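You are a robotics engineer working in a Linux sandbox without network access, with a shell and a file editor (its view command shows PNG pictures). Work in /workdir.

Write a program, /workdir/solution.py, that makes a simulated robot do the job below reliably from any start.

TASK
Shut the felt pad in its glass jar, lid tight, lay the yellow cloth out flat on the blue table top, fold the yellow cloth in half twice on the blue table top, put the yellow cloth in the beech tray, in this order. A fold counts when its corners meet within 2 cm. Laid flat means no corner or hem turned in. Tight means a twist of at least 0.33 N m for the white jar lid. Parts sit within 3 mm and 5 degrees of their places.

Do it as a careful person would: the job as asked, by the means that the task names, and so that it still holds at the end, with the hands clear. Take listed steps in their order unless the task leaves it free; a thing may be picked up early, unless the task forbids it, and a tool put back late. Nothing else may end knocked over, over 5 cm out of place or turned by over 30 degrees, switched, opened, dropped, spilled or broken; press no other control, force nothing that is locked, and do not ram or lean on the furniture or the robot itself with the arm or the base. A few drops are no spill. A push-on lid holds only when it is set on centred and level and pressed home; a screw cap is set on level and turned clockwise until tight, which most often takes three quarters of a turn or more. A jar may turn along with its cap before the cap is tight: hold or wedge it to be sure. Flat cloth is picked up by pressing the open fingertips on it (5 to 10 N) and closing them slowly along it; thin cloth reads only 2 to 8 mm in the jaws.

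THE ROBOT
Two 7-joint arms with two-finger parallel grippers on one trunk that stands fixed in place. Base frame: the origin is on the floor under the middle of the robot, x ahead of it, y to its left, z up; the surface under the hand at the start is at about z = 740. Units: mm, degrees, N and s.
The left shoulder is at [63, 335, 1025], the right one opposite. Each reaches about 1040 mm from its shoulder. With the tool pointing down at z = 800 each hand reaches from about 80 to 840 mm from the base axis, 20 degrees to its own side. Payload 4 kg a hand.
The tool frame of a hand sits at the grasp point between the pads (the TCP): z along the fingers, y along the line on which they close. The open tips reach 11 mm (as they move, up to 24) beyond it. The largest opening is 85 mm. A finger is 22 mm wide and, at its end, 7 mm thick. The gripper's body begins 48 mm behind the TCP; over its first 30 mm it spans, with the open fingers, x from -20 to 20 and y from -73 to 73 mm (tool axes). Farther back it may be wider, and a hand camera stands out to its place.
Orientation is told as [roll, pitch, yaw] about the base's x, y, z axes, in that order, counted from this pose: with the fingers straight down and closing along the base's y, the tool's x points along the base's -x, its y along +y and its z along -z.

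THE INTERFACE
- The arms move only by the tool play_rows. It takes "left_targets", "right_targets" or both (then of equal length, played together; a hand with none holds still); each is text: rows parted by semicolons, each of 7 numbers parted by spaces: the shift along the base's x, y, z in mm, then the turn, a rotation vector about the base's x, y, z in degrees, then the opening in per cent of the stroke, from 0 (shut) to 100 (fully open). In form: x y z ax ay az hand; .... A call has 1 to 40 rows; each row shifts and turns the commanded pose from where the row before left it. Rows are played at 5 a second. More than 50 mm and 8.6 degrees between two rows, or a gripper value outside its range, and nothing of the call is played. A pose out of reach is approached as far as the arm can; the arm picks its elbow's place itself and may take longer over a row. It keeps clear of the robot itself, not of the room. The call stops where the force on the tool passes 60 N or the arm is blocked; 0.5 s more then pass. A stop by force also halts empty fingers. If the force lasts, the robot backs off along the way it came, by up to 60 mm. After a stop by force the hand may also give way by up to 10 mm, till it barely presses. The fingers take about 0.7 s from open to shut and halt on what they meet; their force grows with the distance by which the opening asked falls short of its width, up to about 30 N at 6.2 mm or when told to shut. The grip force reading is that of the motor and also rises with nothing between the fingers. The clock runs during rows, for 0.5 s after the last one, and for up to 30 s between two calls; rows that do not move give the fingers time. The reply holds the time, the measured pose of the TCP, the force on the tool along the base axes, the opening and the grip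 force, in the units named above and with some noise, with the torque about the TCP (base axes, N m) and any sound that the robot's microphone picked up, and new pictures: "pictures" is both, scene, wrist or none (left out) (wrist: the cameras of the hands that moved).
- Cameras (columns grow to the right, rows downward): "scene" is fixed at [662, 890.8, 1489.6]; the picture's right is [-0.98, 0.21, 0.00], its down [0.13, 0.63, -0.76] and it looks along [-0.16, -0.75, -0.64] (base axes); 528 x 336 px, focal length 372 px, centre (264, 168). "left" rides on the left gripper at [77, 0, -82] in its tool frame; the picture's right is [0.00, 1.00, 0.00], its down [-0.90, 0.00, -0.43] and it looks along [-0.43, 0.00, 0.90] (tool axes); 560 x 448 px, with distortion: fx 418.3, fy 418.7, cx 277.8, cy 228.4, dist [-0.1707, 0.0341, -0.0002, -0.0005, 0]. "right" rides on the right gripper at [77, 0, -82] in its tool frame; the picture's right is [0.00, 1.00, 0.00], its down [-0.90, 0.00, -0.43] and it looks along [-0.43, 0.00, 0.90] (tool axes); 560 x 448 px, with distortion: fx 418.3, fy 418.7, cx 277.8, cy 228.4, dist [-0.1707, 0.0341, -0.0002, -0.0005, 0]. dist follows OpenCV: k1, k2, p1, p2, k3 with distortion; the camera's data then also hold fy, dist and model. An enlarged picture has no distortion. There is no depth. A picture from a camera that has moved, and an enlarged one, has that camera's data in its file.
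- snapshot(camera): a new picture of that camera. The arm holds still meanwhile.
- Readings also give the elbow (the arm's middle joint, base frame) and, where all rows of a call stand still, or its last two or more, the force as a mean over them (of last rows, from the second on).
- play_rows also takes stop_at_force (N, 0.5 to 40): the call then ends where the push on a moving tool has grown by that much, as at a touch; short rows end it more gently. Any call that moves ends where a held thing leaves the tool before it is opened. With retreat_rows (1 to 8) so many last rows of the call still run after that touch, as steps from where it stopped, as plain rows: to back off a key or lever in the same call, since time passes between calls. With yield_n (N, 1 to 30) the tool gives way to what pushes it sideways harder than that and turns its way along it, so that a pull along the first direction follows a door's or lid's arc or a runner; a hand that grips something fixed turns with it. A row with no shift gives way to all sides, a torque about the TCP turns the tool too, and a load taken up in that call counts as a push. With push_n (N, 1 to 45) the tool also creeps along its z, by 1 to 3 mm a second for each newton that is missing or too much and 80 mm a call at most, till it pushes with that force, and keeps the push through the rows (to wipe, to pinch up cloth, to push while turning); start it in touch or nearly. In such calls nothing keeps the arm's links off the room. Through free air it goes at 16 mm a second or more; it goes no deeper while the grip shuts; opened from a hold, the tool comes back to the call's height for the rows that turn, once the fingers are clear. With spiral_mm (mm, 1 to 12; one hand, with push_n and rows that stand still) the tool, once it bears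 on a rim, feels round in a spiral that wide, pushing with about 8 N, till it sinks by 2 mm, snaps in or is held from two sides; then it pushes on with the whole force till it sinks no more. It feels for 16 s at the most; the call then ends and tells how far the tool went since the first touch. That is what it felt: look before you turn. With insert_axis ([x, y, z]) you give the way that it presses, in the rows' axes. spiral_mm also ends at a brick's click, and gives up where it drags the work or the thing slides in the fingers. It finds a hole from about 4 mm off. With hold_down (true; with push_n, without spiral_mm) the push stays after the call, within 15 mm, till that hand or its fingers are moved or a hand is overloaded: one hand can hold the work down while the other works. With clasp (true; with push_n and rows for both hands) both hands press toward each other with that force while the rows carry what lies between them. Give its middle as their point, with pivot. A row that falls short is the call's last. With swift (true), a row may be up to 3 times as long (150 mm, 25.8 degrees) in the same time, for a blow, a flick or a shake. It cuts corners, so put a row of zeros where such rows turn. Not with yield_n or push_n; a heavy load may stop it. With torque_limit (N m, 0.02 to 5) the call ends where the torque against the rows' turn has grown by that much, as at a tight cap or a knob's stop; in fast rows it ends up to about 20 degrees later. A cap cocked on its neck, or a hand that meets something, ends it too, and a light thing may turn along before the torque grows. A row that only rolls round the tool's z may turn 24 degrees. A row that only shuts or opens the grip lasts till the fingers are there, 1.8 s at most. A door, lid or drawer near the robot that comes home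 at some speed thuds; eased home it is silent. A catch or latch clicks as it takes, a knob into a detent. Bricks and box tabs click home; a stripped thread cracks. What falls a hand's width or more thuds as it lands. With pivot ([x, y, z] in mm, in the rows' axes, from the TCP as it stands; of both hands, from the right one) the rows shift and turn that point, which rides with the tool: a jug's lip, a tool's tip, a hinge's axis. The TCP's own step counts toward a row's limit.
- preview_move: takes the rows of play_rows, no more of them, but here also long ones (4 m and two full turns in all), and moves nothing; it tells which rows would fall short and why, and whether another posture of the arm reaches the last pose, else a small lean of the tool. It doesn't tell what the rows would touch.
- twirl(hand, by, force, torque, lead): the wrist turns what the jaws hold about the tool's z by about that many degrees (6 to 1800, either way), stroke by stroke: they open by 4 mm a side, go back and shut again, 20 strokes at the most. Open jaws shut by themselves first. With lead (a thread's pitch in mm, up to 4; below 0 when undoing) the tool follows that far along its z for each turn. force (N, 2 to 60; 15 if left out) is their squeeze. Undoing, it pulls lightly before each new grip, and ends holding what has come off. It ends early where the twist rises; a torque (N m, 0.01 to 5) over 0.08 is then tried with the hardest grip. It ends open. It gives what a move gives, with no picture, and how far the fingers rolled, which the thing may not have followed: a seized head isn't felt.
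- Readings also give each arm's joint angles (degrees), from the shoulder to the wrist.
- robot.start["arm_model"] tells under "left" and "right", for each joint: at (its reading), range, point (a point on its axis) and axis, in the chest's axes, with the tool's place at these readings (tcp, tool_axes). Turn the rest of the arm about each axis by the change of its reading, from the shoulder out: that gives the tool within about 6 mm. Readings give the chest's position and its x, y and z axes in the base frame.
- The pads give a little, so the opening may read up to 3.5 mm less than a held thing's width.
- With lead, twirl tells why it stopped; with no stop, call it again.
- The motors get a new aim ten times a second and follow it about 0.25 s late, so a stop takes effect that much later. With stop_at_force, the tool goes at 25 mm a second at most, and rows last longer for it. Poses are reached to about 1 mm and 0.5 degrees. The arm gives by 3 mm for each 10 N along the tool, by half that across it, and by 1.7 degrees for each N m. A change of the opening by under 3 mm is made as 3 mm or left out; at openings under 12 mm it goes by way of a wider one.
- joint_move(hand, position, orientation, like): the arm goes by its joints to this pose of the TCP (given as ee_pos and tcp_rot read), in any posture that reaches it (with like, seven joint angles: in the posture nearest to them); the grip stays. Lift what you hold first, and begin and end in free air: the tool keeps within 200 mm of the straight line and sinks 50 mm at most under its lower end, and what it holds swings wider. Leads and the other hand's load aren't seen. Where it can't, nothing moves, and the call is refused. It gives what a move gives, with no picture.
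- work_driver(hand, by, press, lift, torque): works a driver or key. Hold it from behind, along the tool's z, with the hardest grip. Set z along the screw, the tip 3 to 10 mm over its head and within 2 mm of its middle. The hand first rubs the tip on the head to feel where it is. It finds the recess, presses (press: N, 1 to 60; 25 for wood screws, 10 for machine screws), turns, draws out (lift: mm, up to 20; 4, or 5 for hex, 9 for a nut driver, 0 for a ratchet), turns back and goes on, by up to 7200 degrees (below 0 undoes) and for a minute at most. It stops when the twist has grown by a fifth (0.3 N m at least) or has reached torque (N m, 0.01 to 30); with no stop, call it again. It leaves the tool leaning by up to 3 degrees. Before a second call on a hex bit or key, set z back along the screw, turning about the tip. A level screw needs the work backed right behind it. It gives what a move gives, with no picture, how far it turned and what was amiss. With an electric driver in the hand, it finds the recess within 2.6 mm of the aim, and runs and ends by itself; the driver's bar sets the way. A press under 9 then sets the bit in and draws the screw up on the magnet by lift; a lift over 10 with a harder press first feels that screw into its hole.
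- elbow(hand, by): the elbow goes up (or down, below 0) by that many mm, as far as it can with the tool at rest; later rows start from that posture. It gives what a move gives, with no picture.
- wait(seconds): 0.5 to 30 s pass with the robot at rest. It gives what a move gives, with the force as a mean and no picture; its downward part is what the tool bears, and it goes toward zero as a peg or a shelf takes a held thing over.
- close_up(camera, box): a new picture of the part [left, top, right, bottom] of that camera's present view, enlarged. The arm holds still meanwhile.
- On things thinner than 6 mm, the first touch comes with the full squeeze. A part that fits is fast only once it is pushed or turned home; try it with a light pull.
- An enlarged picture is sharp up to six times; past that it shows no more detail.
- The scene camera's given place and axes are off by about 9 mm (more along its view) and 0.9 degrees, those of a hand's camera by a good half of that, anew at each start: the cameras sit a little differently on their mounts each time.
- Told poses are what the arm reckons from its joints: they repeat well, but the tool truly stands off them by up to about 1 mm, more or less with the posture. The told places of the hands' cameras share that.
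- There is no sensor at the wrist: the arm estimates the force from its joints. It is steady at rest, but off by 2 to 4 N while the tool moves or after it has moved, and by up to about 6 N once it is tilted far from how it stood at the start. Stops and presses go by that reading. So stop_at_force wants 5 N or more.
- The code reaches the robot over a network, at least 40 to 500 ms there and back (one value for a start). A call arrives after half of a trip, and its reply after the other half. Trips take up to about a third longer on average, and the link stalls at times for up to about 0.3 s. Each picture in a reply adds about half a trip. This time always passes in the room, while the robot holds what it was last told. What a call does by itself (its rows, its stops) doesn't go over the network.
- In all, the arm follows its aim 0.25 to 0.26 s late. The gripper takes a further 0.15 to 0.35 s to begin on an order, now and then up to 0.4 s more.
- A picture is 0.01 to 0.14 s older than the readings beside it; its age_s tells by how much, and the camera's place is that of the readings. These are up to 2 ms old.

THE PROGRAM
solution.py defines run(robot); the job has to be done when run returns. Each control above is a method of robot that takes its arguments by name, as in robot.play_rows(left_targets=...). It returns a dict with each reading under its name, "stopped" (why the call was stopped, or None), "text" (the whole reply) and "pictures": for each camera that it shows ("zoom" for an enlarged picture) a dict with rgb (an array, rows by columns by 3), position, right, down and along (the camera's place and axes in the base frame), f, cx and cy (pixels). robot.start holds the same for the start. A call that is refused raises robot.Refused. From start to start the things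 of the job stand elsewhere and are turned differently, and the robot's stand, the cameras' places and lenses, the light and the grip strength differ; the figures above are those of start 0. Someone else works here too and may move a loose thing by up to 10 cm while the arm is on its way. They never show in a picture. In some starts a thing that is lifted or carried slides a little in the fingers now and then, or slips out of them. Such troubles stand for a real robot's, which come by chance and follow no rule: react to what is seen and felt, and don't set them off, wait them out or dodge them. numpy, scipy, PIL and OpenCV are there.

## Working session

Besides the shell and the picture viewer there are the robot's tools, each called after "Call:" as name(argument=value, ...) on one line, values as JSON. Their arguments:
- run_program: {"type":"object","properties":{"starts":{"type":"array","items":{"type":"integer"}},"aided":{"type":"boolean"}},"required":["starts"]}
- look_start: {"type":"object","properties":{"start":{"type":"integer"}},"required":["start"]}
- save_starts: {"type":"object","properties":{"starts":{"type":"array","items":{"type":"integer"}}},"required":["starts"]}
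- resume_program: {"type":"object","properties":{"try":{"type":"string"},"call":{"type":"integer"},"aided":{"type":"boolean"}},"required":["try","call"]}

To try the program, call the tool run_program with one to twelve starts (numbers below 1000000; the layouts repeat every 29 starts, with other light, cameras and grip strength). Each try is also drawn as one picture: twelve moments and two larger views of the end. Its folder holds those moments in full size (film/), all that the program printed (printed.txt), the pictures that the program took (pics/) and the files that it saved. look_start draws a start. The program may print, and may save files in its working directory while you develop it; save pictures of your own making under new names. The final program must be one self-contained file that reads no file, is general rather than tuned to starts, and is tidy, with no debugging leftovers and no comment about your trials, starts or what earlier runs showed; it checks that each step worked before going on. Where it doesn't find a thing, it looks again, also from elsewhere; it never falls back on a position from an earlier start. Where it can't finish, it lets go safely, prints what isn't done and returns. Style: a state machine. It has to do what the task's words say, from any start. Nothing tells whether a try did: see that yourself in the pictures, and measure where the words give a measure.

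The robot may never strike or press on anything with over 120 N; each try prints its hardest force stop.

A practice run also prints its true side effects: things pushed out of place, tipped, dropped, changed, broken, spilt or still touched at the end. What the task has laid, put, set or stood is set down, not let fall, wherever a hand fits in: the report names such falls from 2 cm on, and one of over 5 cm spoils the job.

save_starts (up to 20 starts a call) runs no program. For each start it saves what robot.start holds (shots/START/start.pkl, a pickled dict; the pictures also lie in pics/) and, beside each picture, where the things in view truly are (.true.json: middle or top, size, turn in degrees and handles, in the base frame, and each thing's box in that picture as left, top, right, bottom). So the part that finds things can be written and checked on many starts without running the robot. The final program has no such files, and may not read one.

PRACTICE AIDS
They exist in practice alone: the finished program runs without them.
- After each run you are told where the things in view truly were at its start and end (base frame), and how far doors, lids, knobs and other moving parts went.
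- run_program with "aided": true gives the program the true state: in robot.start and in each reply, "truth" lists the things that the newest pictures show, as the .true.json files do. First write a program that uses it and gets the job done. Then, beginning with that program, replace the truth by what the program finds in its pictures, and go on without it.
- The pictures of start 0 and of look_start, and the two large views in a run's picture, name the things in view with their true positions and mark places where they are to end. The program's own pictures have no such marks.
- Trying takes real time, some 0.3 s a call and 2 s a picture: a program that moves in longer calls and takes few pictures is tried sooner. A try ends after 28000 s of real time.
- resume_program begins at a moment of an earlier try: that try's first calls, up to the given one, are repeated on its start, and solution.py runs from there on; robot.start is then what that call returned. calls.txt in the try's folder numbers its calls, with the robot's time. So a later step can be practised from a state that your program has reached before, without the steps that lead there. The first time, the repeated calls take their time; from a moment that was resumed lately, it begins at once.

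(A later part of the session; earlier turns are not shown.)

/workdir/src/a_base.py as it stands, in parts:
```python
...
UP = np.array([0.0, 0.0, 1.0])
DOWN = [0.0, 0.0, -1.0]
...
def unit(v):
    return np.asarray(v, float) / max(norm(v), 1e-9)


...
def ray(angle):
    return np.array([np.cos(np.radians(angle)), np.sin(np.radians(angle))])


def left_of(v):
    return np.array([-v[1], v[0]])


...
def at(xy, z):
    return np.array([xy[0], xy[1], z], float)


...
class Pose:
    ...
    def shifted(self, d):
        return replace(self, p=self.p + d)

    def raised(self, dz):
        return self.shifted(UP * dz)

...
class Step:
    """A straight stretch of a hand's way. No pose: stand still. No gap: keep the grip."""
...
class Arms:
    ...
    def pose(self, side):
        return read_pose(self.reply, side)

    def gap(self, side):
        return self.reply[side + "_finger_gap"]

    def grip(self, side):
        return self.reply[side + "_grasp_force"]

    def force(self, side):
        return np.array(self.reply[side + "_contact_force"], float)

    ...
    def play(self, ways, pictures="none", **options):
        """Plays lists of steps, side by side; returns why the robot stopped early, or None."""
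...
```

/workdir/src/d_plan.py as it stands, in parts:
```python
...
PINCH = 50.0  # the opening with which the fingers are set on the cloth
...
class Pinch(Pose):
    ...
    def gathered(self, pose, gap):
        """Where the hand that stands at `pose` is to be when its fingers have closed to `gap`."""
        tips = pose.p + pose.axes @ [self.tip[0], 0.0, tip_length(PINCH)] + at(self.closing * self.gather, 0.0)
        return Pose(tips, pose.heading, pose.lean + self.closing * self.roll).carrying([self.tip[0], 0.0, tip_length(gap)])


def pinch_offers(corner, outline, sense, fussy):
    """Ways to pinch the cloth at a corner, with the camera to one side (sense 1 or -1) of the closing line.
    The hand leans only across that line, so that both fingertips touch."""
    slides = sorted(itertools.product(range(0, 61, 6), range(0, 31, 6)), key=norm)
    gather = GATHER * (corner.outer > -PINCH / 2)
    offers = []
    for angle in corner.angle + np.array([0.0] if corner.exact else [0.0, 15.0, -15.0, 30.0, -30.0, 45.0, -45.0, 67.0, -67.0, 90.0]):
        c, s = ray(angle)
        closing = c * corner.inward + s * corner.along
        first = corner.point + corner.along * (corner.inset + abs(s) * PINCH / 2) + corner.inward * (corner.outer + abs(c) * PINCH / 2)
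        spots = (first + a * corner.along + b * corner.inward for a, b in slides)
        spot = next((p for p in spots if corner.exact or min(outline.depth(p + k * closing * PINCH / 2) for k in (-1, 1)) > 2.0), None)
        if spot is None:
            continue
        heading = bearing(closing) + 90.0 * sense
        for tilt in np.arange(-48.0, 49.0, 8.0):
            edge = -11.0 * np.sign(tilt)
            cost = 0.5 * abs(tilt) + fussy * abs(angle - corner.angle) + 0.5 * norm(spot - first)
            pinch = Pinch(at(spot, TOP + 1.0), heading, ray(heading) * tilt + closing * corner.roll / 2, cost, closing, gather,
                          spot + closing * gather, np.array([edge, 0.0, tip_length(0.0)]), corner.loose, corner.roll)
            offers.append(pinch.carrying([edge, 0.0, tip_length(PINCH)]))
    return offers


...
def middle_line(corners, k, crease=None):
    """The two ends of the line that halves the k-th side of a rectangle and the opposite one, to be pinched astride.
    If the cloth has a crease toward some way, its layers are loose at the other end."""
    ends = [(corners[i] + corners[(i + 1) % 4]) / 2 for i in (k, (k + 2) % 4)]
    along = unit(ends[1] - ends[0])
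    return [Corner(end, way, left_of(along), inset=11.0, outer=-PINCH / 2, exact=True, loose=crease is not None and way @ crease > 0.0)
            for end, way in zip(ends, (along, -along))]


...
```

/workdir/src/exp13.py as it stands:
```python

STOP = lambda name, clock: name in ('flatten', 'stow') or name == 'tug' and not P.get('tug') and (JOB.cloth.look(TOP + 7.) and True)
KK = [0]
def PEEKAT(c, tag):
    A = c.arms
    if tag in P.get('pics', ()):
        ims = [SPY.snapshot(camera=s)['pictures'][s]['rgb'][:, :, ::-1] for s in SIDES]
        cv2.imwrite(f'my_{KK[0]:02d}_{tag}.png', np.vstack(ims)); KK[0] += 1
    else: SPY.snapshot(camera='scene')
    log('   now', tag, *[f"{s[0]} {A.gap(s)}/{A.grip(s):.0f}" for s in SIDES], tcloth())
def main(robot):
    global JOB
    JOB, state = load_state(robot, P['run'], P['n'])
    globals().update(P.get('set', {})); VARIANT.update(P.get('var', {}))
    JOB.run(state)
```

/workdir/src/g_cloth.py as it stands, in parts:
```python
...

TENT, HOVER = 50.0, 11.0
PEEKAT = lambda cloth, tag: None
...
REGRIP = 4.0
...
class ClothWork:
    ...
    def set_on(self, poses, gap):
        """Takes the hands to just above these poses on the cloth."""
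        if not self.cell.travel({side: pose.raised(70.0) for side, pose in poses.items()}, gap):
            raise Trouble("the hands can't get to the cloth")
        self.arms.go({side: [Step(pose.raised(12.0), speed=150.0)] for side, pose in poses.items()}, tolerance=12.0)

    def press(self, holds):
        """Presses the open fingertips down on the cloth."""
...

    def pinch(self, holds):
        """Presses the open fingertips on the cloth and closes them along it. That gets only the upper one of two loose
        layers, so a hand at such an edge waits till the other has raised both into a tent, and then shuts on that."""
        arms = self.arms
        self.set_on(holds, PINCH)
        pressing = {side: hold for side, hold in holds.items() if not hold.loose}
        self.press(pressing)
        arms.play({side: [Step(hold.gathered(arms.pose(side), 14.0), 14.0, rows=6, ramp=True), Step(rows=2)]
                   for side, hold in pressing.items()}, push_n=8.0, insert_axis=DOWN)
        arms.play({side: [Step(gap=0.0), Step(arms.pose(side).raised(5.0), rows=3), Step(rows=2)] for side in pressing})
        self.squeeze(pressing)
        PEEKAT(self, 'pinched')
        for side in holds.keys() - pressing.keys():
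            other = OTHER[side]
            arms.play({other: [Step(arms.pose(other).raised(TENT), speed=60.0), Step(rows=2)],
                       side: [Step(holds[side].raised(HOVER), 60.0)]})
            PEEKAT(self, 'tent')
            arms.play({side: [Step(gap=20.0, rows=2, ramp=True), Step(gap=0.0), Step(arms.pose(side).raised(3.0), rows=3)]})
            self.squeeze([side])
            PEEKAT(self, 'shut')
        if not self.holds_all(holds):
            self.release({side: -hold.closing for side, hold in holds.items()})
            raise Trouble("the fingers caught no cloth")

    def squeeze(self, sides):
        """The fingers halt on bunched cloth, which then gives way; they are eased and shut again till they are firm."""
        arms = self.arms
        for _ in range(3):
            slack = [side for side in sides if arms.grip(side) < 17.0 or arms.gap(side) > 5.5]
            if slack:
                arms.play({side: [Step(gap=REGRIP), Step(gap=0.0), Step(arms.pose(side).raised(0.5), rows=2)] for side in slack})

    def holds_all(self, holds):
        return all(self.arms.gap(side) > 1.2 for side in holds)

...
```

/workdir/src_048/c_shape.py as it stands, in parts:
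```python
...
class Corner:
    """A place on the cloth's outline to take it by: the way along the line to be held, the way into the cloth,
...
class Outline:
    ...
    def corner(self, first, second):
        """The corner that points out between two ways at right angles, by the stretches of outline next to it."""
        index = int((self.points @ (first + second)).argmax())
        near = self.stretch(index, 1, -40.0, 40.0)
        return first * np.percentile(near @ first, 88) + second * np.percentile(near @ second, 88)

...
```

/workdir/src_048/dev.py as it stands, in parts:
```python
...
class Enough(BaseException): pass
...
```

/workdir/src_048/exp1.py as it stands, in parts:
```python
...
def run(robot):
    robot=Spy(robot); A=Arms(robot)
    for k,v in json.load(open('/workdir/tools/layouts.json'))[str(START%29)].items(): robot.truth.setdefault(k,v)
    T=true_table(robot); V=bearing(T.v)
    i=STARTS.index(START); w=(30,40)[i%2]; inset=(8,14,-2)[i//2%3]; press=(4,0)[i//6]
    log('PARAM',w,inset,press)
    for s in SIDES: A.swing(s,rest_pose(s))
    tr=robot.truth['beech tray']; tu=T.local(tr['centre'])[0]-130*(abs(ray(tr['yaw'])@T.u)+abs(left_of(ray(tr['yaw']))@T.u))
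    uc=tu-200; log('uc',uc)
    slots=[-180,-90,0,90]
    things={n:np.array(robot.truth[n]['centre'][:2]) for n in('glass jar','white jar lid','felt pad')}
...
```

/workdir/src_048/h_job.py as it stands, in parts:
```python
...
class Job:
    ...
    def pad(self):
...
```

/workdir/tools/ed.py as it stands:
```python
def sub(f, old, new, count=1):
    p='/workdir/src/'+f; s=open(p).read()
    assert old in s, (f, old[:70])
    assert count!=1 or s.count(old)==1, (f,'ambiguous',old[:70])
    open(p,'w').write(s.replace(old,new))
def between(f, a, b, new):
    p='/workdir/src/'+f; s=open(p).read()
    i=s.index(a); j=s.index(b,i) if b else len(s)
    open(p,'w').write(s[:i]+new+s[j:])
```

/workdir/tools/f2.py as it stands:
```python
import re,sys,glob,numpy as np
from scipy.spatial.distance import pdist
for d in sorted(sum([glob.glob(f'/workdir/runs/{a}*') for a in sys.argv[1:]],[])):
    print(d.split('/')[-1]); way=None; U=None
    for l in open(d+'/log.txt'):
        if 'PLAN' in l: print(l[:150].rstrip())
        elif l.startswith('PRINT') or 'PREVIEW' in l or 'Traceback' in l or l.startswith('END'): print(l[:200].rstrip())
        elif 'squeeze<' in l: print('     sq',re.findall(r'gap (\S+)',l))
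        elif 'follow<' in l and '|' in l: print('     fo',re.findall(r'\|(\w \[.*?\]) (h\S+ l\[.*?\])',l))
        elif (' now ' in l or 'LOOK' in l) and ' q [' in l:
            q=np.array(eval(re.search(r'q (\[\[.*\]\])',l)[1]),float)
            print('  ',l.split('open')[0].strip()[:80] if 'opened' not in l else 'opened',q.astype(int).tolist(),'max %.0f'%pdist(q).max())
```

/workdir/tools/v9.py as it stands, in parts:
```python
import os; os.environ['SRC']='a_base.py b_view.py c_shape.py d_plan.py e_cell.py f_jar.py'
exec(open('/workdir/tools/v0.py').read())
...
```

View /workdir/out/m.png

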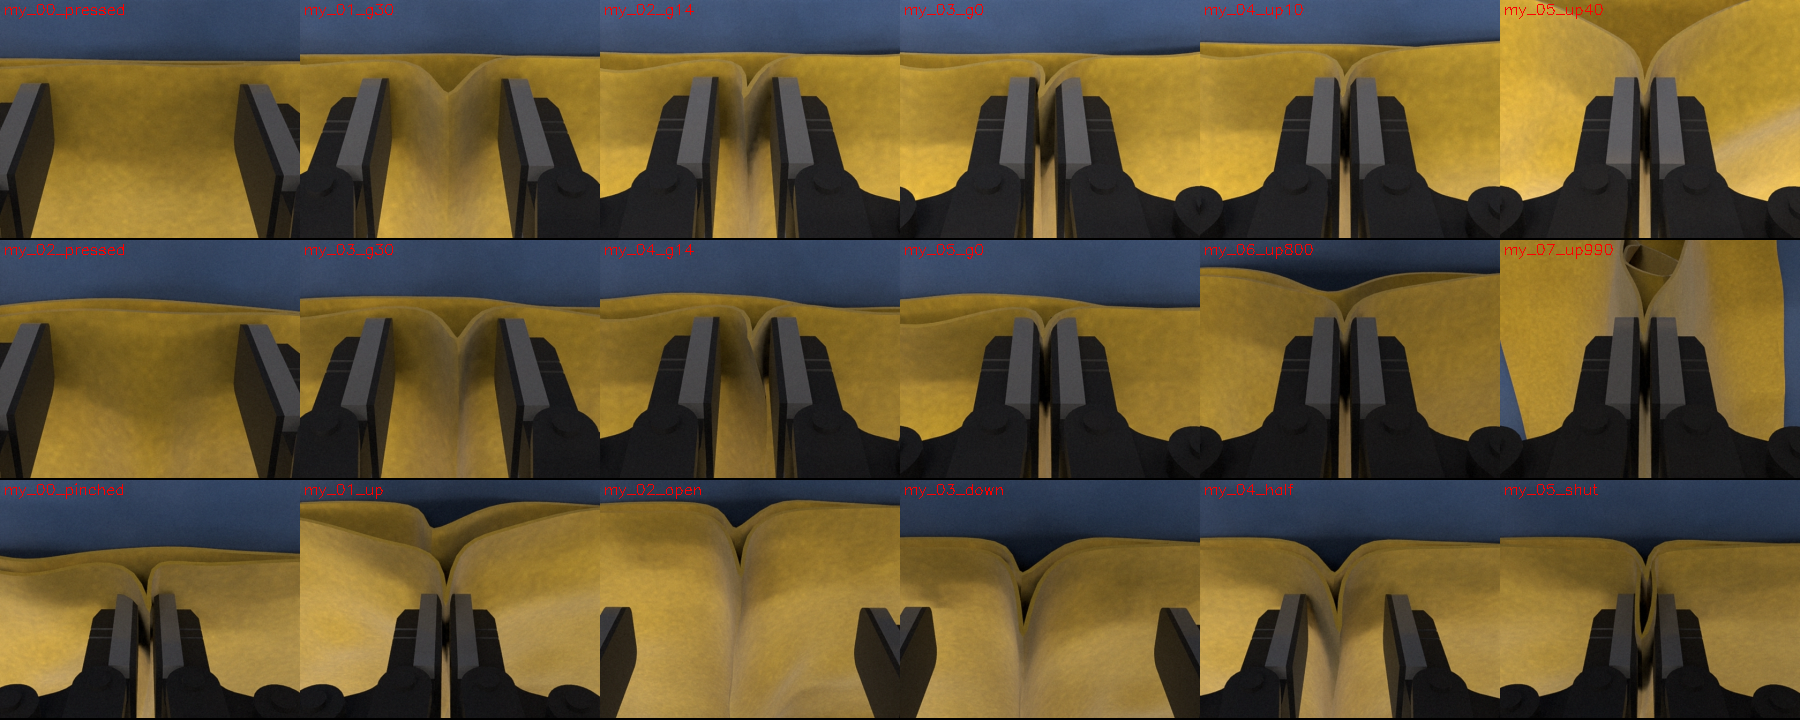

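```bash
cd /workdir && python - <<'E'
import sys; sys.path.insert(0,'/workdir/tools')
from ed import *
sub('g_cloth.py',"TENT, HOVER = 50.0, 11.0","TENT, HOVER, DRAW, DEEP = 50.0, 14.0, 45.0, 6.0")
between('g_cloth.py',"            arms.play({other: [Step(arms.pose(other).raised(TENT)","            PEEKAT(self, 'tent')","""            away = at(unit(holds[other].point - holds[side].point), 0.0)
            astride = holds[side].shifted(away * (DRAW + DEEP))
            arms.play({other: [Step(arms.pose(other).shifted(away * DRAW + UP * TENT), speed=60.0), Step(rows=2)],
                       side: [Step(astride.raised(70.0), 80.0)]})
            PEEKAT(self, 'raised')
            arms.play({side: [Step(astride.raised(HOVER), speed=100.0), Step(rows=1)]})
""")
sub('g_cloth.py',"Step(gap=20.0, rows=2, ramp=True), Step(gap=0.0), Step(arms.pose(side).raised(3.0), rows=3)]})","Step(gap=12.0, rows=4, ramp=True), Step(gap=0.0), Step(arms.pose(side).raised(3.0), rows=3)]})")
E
cat >> src/exp13.py <<'E'
_pk = PEEKAT
def PEEKAT(c, tag):
    _pk(c, tag)
    if tag == P.get('until'): raise Enough()
E
cat > src/p.py <<'E'
P = dict(run='028_start3', n=174, pics=('raised','tent','shut','hung'), until='hung')
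E
cat > tools/w2.py <<'E'
import cv2,numpy as np,glob,sys
# both wrist cameras of my_*.png pairs, one row per run
rows=[]; S=float(sys.argv[1])
for r in sys.argv[2:]:
    ims=[cv2.imread(f) for f in sorted(glob.glob(f'/workdir/runs/{r}*/my_*'))]
    rows.append(cv2.resize(np.hstack([np.vstack([im[110:448,40:520],im[558:,40:520]]) for im in ims]),None,fx=S,fy=S,interpolation=cv2.INTER_AREA))
w=max(r.shape[1] for r in rows)
cv2.imwrite('/workdir/out/m.png',np.vstack([np.pad(r,((0,4),(0,w-r.shape[1]),(0,0))) for r in rows]))
E
tools/b.sh dev.py exp13.py p.py
```

```text
2165 solution.py
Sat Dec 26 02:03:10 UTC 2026
```

Call:
resume_program(try="028_start3", call=174, aided=true)

```text
start 3: the program ran to its end; ended at 517 s after 31 calls; force stops 0; side effects: buff cloth is still touched; picture: runs/051_start3/film.png
truly, at the start (base frame, mm): glass jar middle [612.0, 37.0, 770.0], turned 30.0 degrees; felt pad middle [754.0, 148.0, 752.0], turned -19.0 degrees; white jar lid middle [623.0, 242.0, 747.0], turned 144.0 degrees; yellow cloth middle [683.0, -120.0, 764.0], its own corners [[663.0, -126.0, 741.0], [650.0, -242.0, 741.0], [787.0, -109.0, 741.0], [732.0, 23.0, 749.0]], 22% lying open; blue table top top [700.0, -140.0, 740.0], turned 90.0 degrees; cloth tray top [734.0, -454.0, 746.0], turned -98.0 degrees
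truly, at the end (base frame, mm): glass jar middle [503.0, 322.0, 770.0], turned -49.0 degrees; white jar lid middle [503.0, 322.0, 796.0], turned 130.0 degrees; yellow cloth middle [629.0, 178.0, 897.0], its own corners [[542.0, 159.0, 824.0], [551.0, 127.0, 830.0], [561.0, 136.0, 787.0], [548.0, 160.0, 823.0]], 7% lying open; blue table top top [700.0, -140.0, 740.0], turned 90.0 degrees; cloth tray top [734.0, -454.0, 746.0], turned -98.0 degrees
```

```bash
cd /workdir; python tools/f2.py 051; python tools/w2.py 0.8 051
```

```text
051_start3
   LOOK share 0.506 whole True flat False sides [354. 187. 359. 187.] miss 7 TRUE [[537, 209, 743], [538, -149, 743], [541, -152, 741], [538, 204, 741]] max 361
  PLAN fold True span 165->0.0 cost 158 turn 23 way 22 edge [-152    0] l[-165   13] cl-0 tilt8 r[-165 -151] cl-0 tilt24
     sq ['6.4/8']
     sq ['6.4/9']
     sq ['6.4/9']
   now pinched l 6.4/9 r 50.1/0 [[558, 209, 743], [560, -147, 743], [563, -150, 741], [559, 204, 741]] max 359
   now raised l 2.3/25 r 80.0/0 [[614, 187, 743], [595, -115, 744], [596, -122, 741], [615, 182, 741]] max 310
   now tent l 2.3/25 r 80.0/0 [[614, 187, 743], [595, -115, 744], [596, -122, 741], [615, 182, 741]] max 310
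     sq ['4.0/25']
   now shut l 2.3/25 r 4.0/25 [[609, 174, 743], [593, -107, 743], [595, -119, 741], [610, 170, 741]] max 293
     fo [('l [682.6  34.5 987.4]', 'h23 l[  5 -11]'), ('r [522.4 -37.  989.6]', 'h23 l[22  9]')]
     fo [('l [714.6 221.8 985.8]', 'h23 l[  5 -11]'), ('r [554.3 150.2 989.9]', 'h23 l[22 10]')]
   now hung l 2.3/25 r 4.0/25 [[542, 159, 824], [551, 127, 830], [561, 136, 788], [549, 159, 823]] max 47
END 516.5 real 137
```

View /workdir/out/m.png

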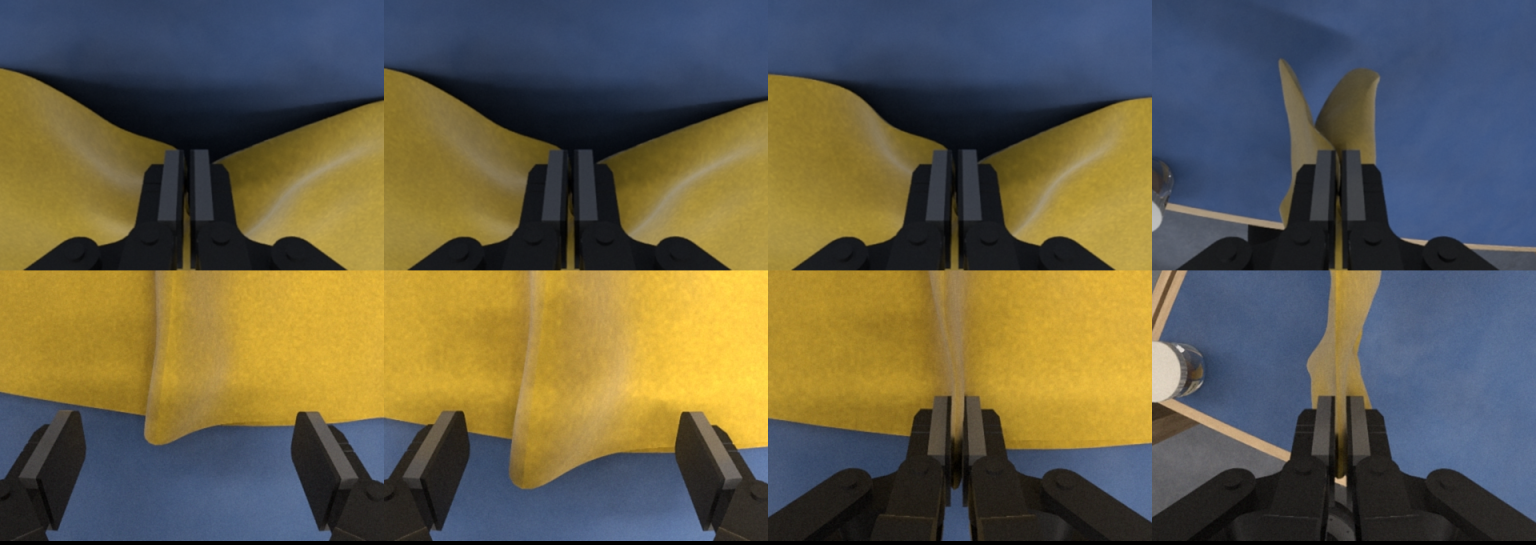

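```bash
cd /workdir && python - <<'E'
import sys; sys.path.insert(0,'/workdir/tools')
from ed import *
sub('g_cloth.py',"TENT, HOVER, DRAW, DEEP = 50.0, 14.0, 45.0, 6.0","TENT, HOVER, DRAW, DEEP, INSET = 50.0, 12.0, 10.0, 0.0, 65.0")
sub('d_plan.py',"""    return [Corner(end, way, left_of(along), inset=11.0, outer=-PINCH / 2, exact=True, loose=crease is not None and way @ crease > 0.0)
            for end, way in zip(ends, (along, -along))]""","""    loose = [crease is not None and way @ crease > 0.0 for way in (along, -along)]
    return [Corner(end, way, left_of(along), inset=INSET if free else 11.0, outer=-PINCH / 2, exact=True, loose=free)
            for end, way, free in zip(ends, (along, -along), loose)]""")
sub('g_cloth.py',"slack = [side for side in sides if arms.grip(side) < 17.0 or arms.gap(side) > 5.5]","slack = [side for side in sides if arms.grip(side) < 17.0]")
sub('g_cloth.py',"[Step(gap=REGRIP), Step(gap=0.0), Step(arms.pose(side).raised(0.5), rows=2)]","[Step(gap=max(REGRIP, arms.gap(side) + 1.0)), Step(gap=0.0), Step(arms.pose(side).raised(1.5), rows=2)]")
E
cat > src/p.py <<'E'
P = dict(run='028_start3', n=174, pics=('tent','shut','hung','landed'))
E
tools/b.sh dev.py exp13.py p.py
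```

```text
2166 solution.py
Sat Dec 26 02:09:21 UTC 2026
```

Call:
resume_program(try="028_start3", call=174, aided=true)

```text
start 3: the program ran to its end; ended at 528 s after 39 calls; force stops 0; side effects: none; picture: runs/052_start3/film.png
truly, at the start (base frame, mm): glass jar middle [612.0, 37.0, 770.0], turned 30.0 degrees; felt pad middle [754.0, 148.0, 752.0], turned -19.0 degrees; white jar lid middle [623.0, 242.0, 747.0], turned 144.0 degrees; yellow cloth middle [683.0, -120.0, 764.0], its own corners [[663.0, -126.0, 741.0], [650.0, -242.0, 741.0], [787.0, -109.0, 741.0], [732.0, 23.0, 749.0]], 22% lying open; blue table top top [700.0, -140.0, 740.0], turned 90.0 degrees; cloth tray top [734.0, -454.0, 746.0], turned -98.0 degrees
truly, at the end (base frame, mm): glass jar middle [503.0, 322.0, 770.0], turned -49.0 degrees; white jar lid middle [503.0, 322.0, 796.0], turned 130.0 degrees; yellow cloth middle [676.0, -63.0, 750.0], its own corners [[598.0, 18.0, 744.0], [627.0, 11.0, 741.0], [608.0, 50.0, 742.0], [600.0, 17.0, 742.0]], 25% lying open; blue table top top [700.0, -140.0, 740.0], turned 90.0 degrees; cloth tray top [734.0, -454.0, 746.0], turned -98.0 degrees; short maple divider middle [415.0, 542.0, 769.0], turned -90.0 degrees; short maple divider middle [415.0, 572.0, 769.0], turned -90.0 degrees; short maple divider middle [415.0, 602.0, 769.0], turned -90.0 degrees; short maple divider middle [415.0, 632.0, 769.0], turned -90.0 degrees; short maple divider middle [415.0, 662.0, 769.0], turned -90.0 degrees; slotted holder middle [415.0, 632.0, 750.0], turned -90.0 degrees; short maple divider middle [415.0, 692.0, 769.0], turned -90.0 degrees; short maple divider middle [415.0, 722.0, 769.0], turned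 -90.0 degrees
```

```bash
cd /workdir; python tools/f2.py 052; python tools/w2.py 0.8 052
```

```text
052_start3
   LOOK share 0.506 whole True flat False sides [354. 186. 359. 187.] miss 7 TRUE [[537, 209, 743], [538, -149, 743], [541, -152, 741], [538, 204, 741]] max 361
  PLAN fold True span 111->0.0 cost 153 turn 0 way 0 edge [-163    0] l[-165  -96] cl-0 tilt40 r[-165   14] cl-0 tilt16
   now pinched l 50.4/0 r 5.6/18 [[557, 210, 743], [562, -146, 743], [565, -149, 741], [558, 204, 741]] max 359
   now raised l 80.3/0 r 2.3/24 [[586, 202, 743], [582, -138, 743], [585, -141, 741], [586, 197, 741]] max 343
   now tent l 80.3/0 r 2.3/25 [[586, 202, 743], [582, -138, 743], [585, -141, 741], [586, 197, 741]] max 343
     sq ['3.2/24']
   now shut l 3.2/24 r 2.3/25 [[578, 179, 743], [574, -111, 742], [585, -139, 741], [579, 178, 741]] max 318
     fo [('l [532.3  -6.7 987.8]', 'h180 l[48  0]'), ('r [659.3  -5.6 989.4]', 'h0 l[12  0]')]
     fo [('l [632.2 206.3 986.7]', 'h-180 l[48  0]'), ('r [754.8 191.1 986.1]', 'h0 l[24 36]')]
   now hung l 3.2/24 r 2.3/25 [[634, 192, 812], [651, 177, 813], [638, 172, 778], [638, 182, 812]] max 40
     fo [('l [633.5  56.2 907.5]', 'h-180 l[48  0]'), ('r [755.2  57.  909.4]', 'h0 l[24  0]')]
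   now grazed l 3.2/25 r 2.3/25 [[616, 52, 743], [636, 55, 741], [605, 82, 742], [613, 47, 743]] max 41
     fo [('l [ 638.  -117.9  797.2]', 'h-180 l[36 24]'), ('r [ 761.  -125.   791.6]', 'h0 l[12 48]')]
   now glide l 3.2/25 r 2.3/24 [[599, 30, 744], [624, 22, 741], [605, 60, 742], [597, 25, 743]] max 42
     fo [('l [ 635.5 -137.2  771.4]', 'h-179 l[48 25]'), ('r [ 762.2 -144.9  770.4]', 'h1 l[12 48]')]
   now landed l 3.2/25 r 2.3/25 [[599, 17, 744], [627, 11, 741], [607, 49, 742], [600, 15, 742]] max 43
   opened [[598, 18, 744], [627, 11, 741], [608, 50, 742], [600, 17, 742]] max 43
   LOOK share 0.249 whole True flat False sides [184. 158. 206. 178.] miss 20 TRUE [[598, 18, 744], [627, 11, 741], [608, 50, 742], [600, 17, 742]] max 43
END 527.5 real 183
```

View /workdir/out/m.png

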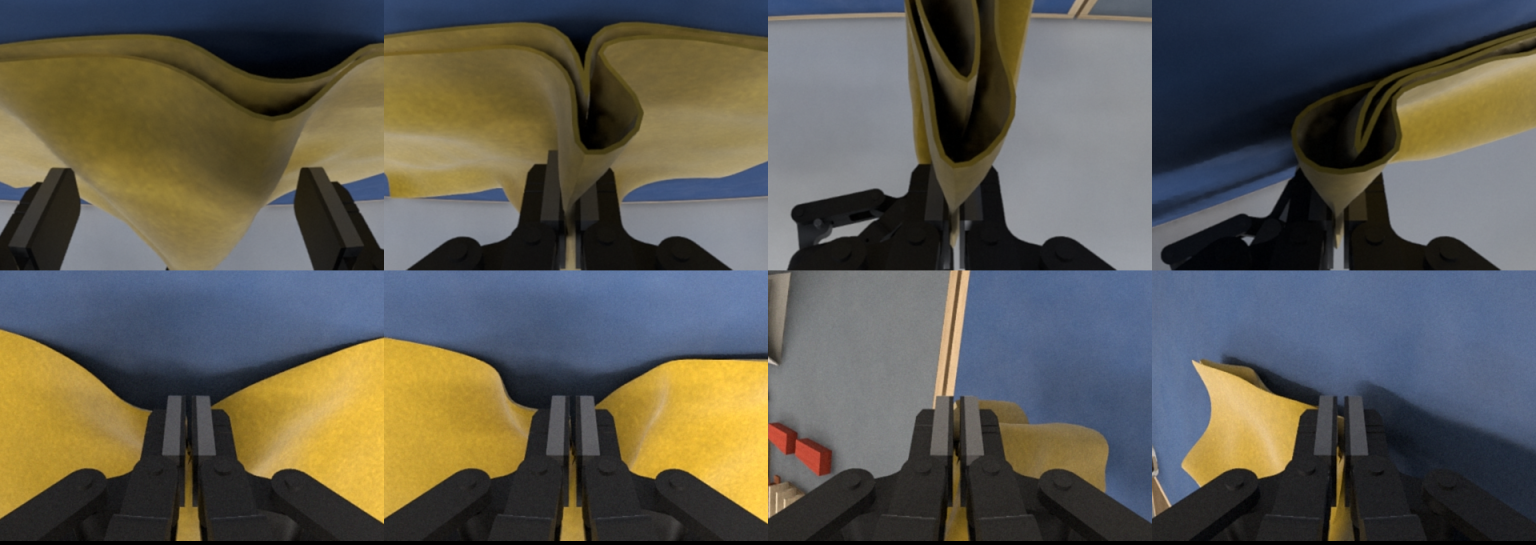

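```bash
cd /workdir && python - <<'E'
import sys; sys.path.insert(0,'/workdir/tools')
from ed import *
sub('g_cloth.py',"TENT, HOVER, DRAW, DEEP, INSET = 50.0, 12.0, 10.0, 0.0, 65.0","PEEL, PEEL_AT, PEEL_N, INSET = 18.0, 8.0, 3.0, 5.0")
sub('d_plan.py',"""            edge = -11.0 * np.sign(tilt)
""","""            if corner.loose and tilt * ray(heading) @ corner.along < 15.0:
                continue
            edge = -11.0 * np.sign(tilt)
""")
between('g_cloth.py',"    def pinch(self, holds):","        if not self.holds_all(holds):",'''    def bare(self, side, hold):
        """Slides the upper of two loose layers in from their edge, and brings the fingers back over the lower one."""
        arms, inward = self.arms, at(unit(hold.lean), 0.0)
        arms.play({side: [Step(hold.shifted(inward * PEEL_AT + 8.0 * UP), speed=100.0)]})
        arms.play({side: [Step(rows=9)]}, push_n=PEEL_N + arms.force(side)[2], insert_axis=DOWN)
        PEEKAT(self, 'on')
        arms.play({side: [Step(arms.pose(side).shifted(inward * PEEL), speed=25.0), Step(rows=1)]}, push_n=PEEL_N + 1.0, insert_axis=DOWN)
        PEEKAT(self, 'peeled')
        arms.play({side: [Step(arms.pose(side).raised(14.0), speed=100.0), Step(hold.raised(12.0), speed=100.0)]})

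    def pinch(self, holds):
        """Presses the open fingertips on the cloth and closes them along it. Of two loose layers they have to draw the
        lower one, for that takes the upper one with it."""
        arms = self.arms
        self.set_on(holds, PINCH)
        for side, hold in holds.items():
            if hold.loose:
                self.bare(side, hold)
        self.press(holds)
        PEEKAT(self, 'pressed')
        arms.play({side: [Step(hold.gathered(arms.pose(side), 14.0), 14.0, rows=6, ramp=True), Step(rows=2)]
                   for side, hold in holds.items()}, push_n=8.0, insert_axis=DOWN)
        PEEKAT(self, 'half')
        arms.play({side: [Step(gap=0.0), Step(arms.pose(side).raised(5.0), rows=3), Step(rows=2)] for side in holds})
        self.squeeze(holds)
        PEEKAT(self, 'shut')
''')
E
cat > src/p.py <<'E'
P = dict(run='028_start3', n=174, pics=('on','peeled','pressed','half','shut','hung'))
E
tools/b.sh dev.py exp13.py p.py
```

```text
2170 solution.py
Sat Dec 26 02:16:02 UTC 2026
```

Call:
resume_program(try="028_start3", call=174, aided=true)

```text
start 3: the program ran to its end; ended at 506 s after 42 calls; force stops 0; side effects: none; picture: runs/053_start3/film.png
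truly, at the start (base frame, mm): glass jar middle [612.0, 37.0, 770.0], turned 30.0 degrees; felt pad middle [754.0, 148.0, 752.0], turned -19.0 degrees; white jar lid middle [623.0, 242.0, 747.0], turned 144.0 degrees; yellow cloth middle [683.0, -120.0, 764.0], its own corners [[663.0, -126.0, 741.0], [650.0, -242.0, 741.0], [787.0, -109.0, 741.0], [732.0, 23.0, 749.0]], 22% lying open; blue table top top [700.0, -140.0, 740.0], turned 90.0 degrees; cloth tray top [734.0, -454.0, 746.0], turned -98.0 degrees
truly, at the end (base frame, mm): glass jar middle [503.0, 322.0, 770.0], turned -49.0 degrees; white jar lid middle [503.0, 322.0, 796.0], turned 130.0 degrees; yellow cloth middle [762.0, -35.0, 749.0], its own corners [[623.0, -9.0, 742.0], [636.0, -18.0, 741.0], [736.0, 71.0, 741.0], [727.0, 85.0, 753.0]], 31% lying open; blue table top top [700.0, -140.0, 740.0], turned 90.0 degrees; cloth tray top [734.0, -454.0, 746.0], turned -98.0 degrees; short maple divider middle [415.0, 542.0, 769.0], turned -90.0 degrees; short maple divider middle [415.0, 572.0, 769.0], turned -90.0 degrees; short maple divider middle [415.0, 602.0, 769.0], turned -90.0 degrees; short maple divider middle [415.0, 632.0, 769.0], turned -90.0 degrees; short maple divider middle [415.0, 662.0, 769.0], turned -90.0 degrees; slotted holder middle [415.0, 632.0, 750.0], turned -90.0 degrees; short maple divider middle [415.0, 692.0, 769.0], turned -90.0 degrees; short maple divider middle [415.0, 722.0, 769.0], turned -90.0 degrees
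```

```bash
cd /workdir; python tools/f2.py 053; python tools/w2.py 0.65 053
```

```text
053_start3
   LOOK share 0.506 whole True flat False sides [354. 186. 359. 187.] miss 7 TRUE [[537, 209, 743], [538, -149, 743], [541, -152, 741], [538, 204, 741]] max 361
  PLAN fold True span 171->0.0 cost 158 turn 23 way 22 edge [-152    0] l[-165   14] cl-0 tilt8 r[-166 -156] cl-0 tilt24
   now on l 50.4/0 r 50.1/1 [[537, 209, 743], [538, -149, 743], [541, -152, 741], [538, 204, 741]] max 361
   now peeled l 50.4/0 r 50.4/1 [[542, 206, 743], [542, -144, 743], [545, -148, 741], [544, 201, 741]] max 354
   now pressed l 50.8/1 r 50.4/1 [[543, 208, 743], [542, -146, 743], [546, -149, 741], [545, 203, 741]] max 357
   now half l 13.7/2 r 13.3/1 [[545, 190, 742], [544, -129, 743], [547, -133, 741], [549, 191, 741]] max 324
   now shut l 2.9/25 r 2.3/25 [[544, 194, 742], [543, -124, 743], [546, -127, 741], [549, 195, 741]] max 322
     fo [('l [685.2  36.4 985.5]', 'h23 l[  5 -11]'), ('r [525.3 -36.2 989.5]', 'h23 l[11  5]')]
     fo [('l [715.9 223.5 985.4]', 'h23 l[  4 -11]'), ('r [556.4 150.3 988.8]', 'h23 l[11  5]')]
   now hung l 2.9/25 r 2.3/25 [[550, 161, 803], [561, 141, 801], [656, 209, 741], [649, 223, 741]] max 134
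     fo [('l [772.3  90.2 905.3]', 'h23 l[ 10 -22]'), ('r [613.4  13.8 909.6]', 'h23 l[11  4]')]
   now grazed l 2.9/25 r 2.3/24 [[586, 68, 741], [603, 34, 741], [679, 145, 741], [670, 187, 749]] max 167
     fo [('l [830.5 -58.6 795.9]', 'h23 l[ 25 -28]'), ('r [ 685.  -154.5  791.2]', 'h23 l[-8 49]')]
   now glide l 2.9/25 r 2.3/25 [[615, 5, 741], [630, -10, 741], [728, 83, 741], [719, 96, 753]] max 139
     fo [('l [833.4 -82.1 774.7]', 'h23 l[ 31 -13]'), ('r [ 692.7 -173.6  768.1]', 'h23 l[-7 48]')]
   now landed l 2.9/25 r 2.3/24 [[623, -9, 742], [636, -19, 741], [736, 71, 741], [727, 85, 753]] max 141
   opened [[623, -9, 742], [636, -18, 741], [736, 71, 741], [727, 85, 753]] max 141
   LOOK share 0.304 whole True flat False sides [190. 183. 232. 173.] miss 45 TRUE [[623, -9, 742], [636, -18, 741], [736, 71, 741], [727, 85, 753]] max 141
END 505.4 real 117
```

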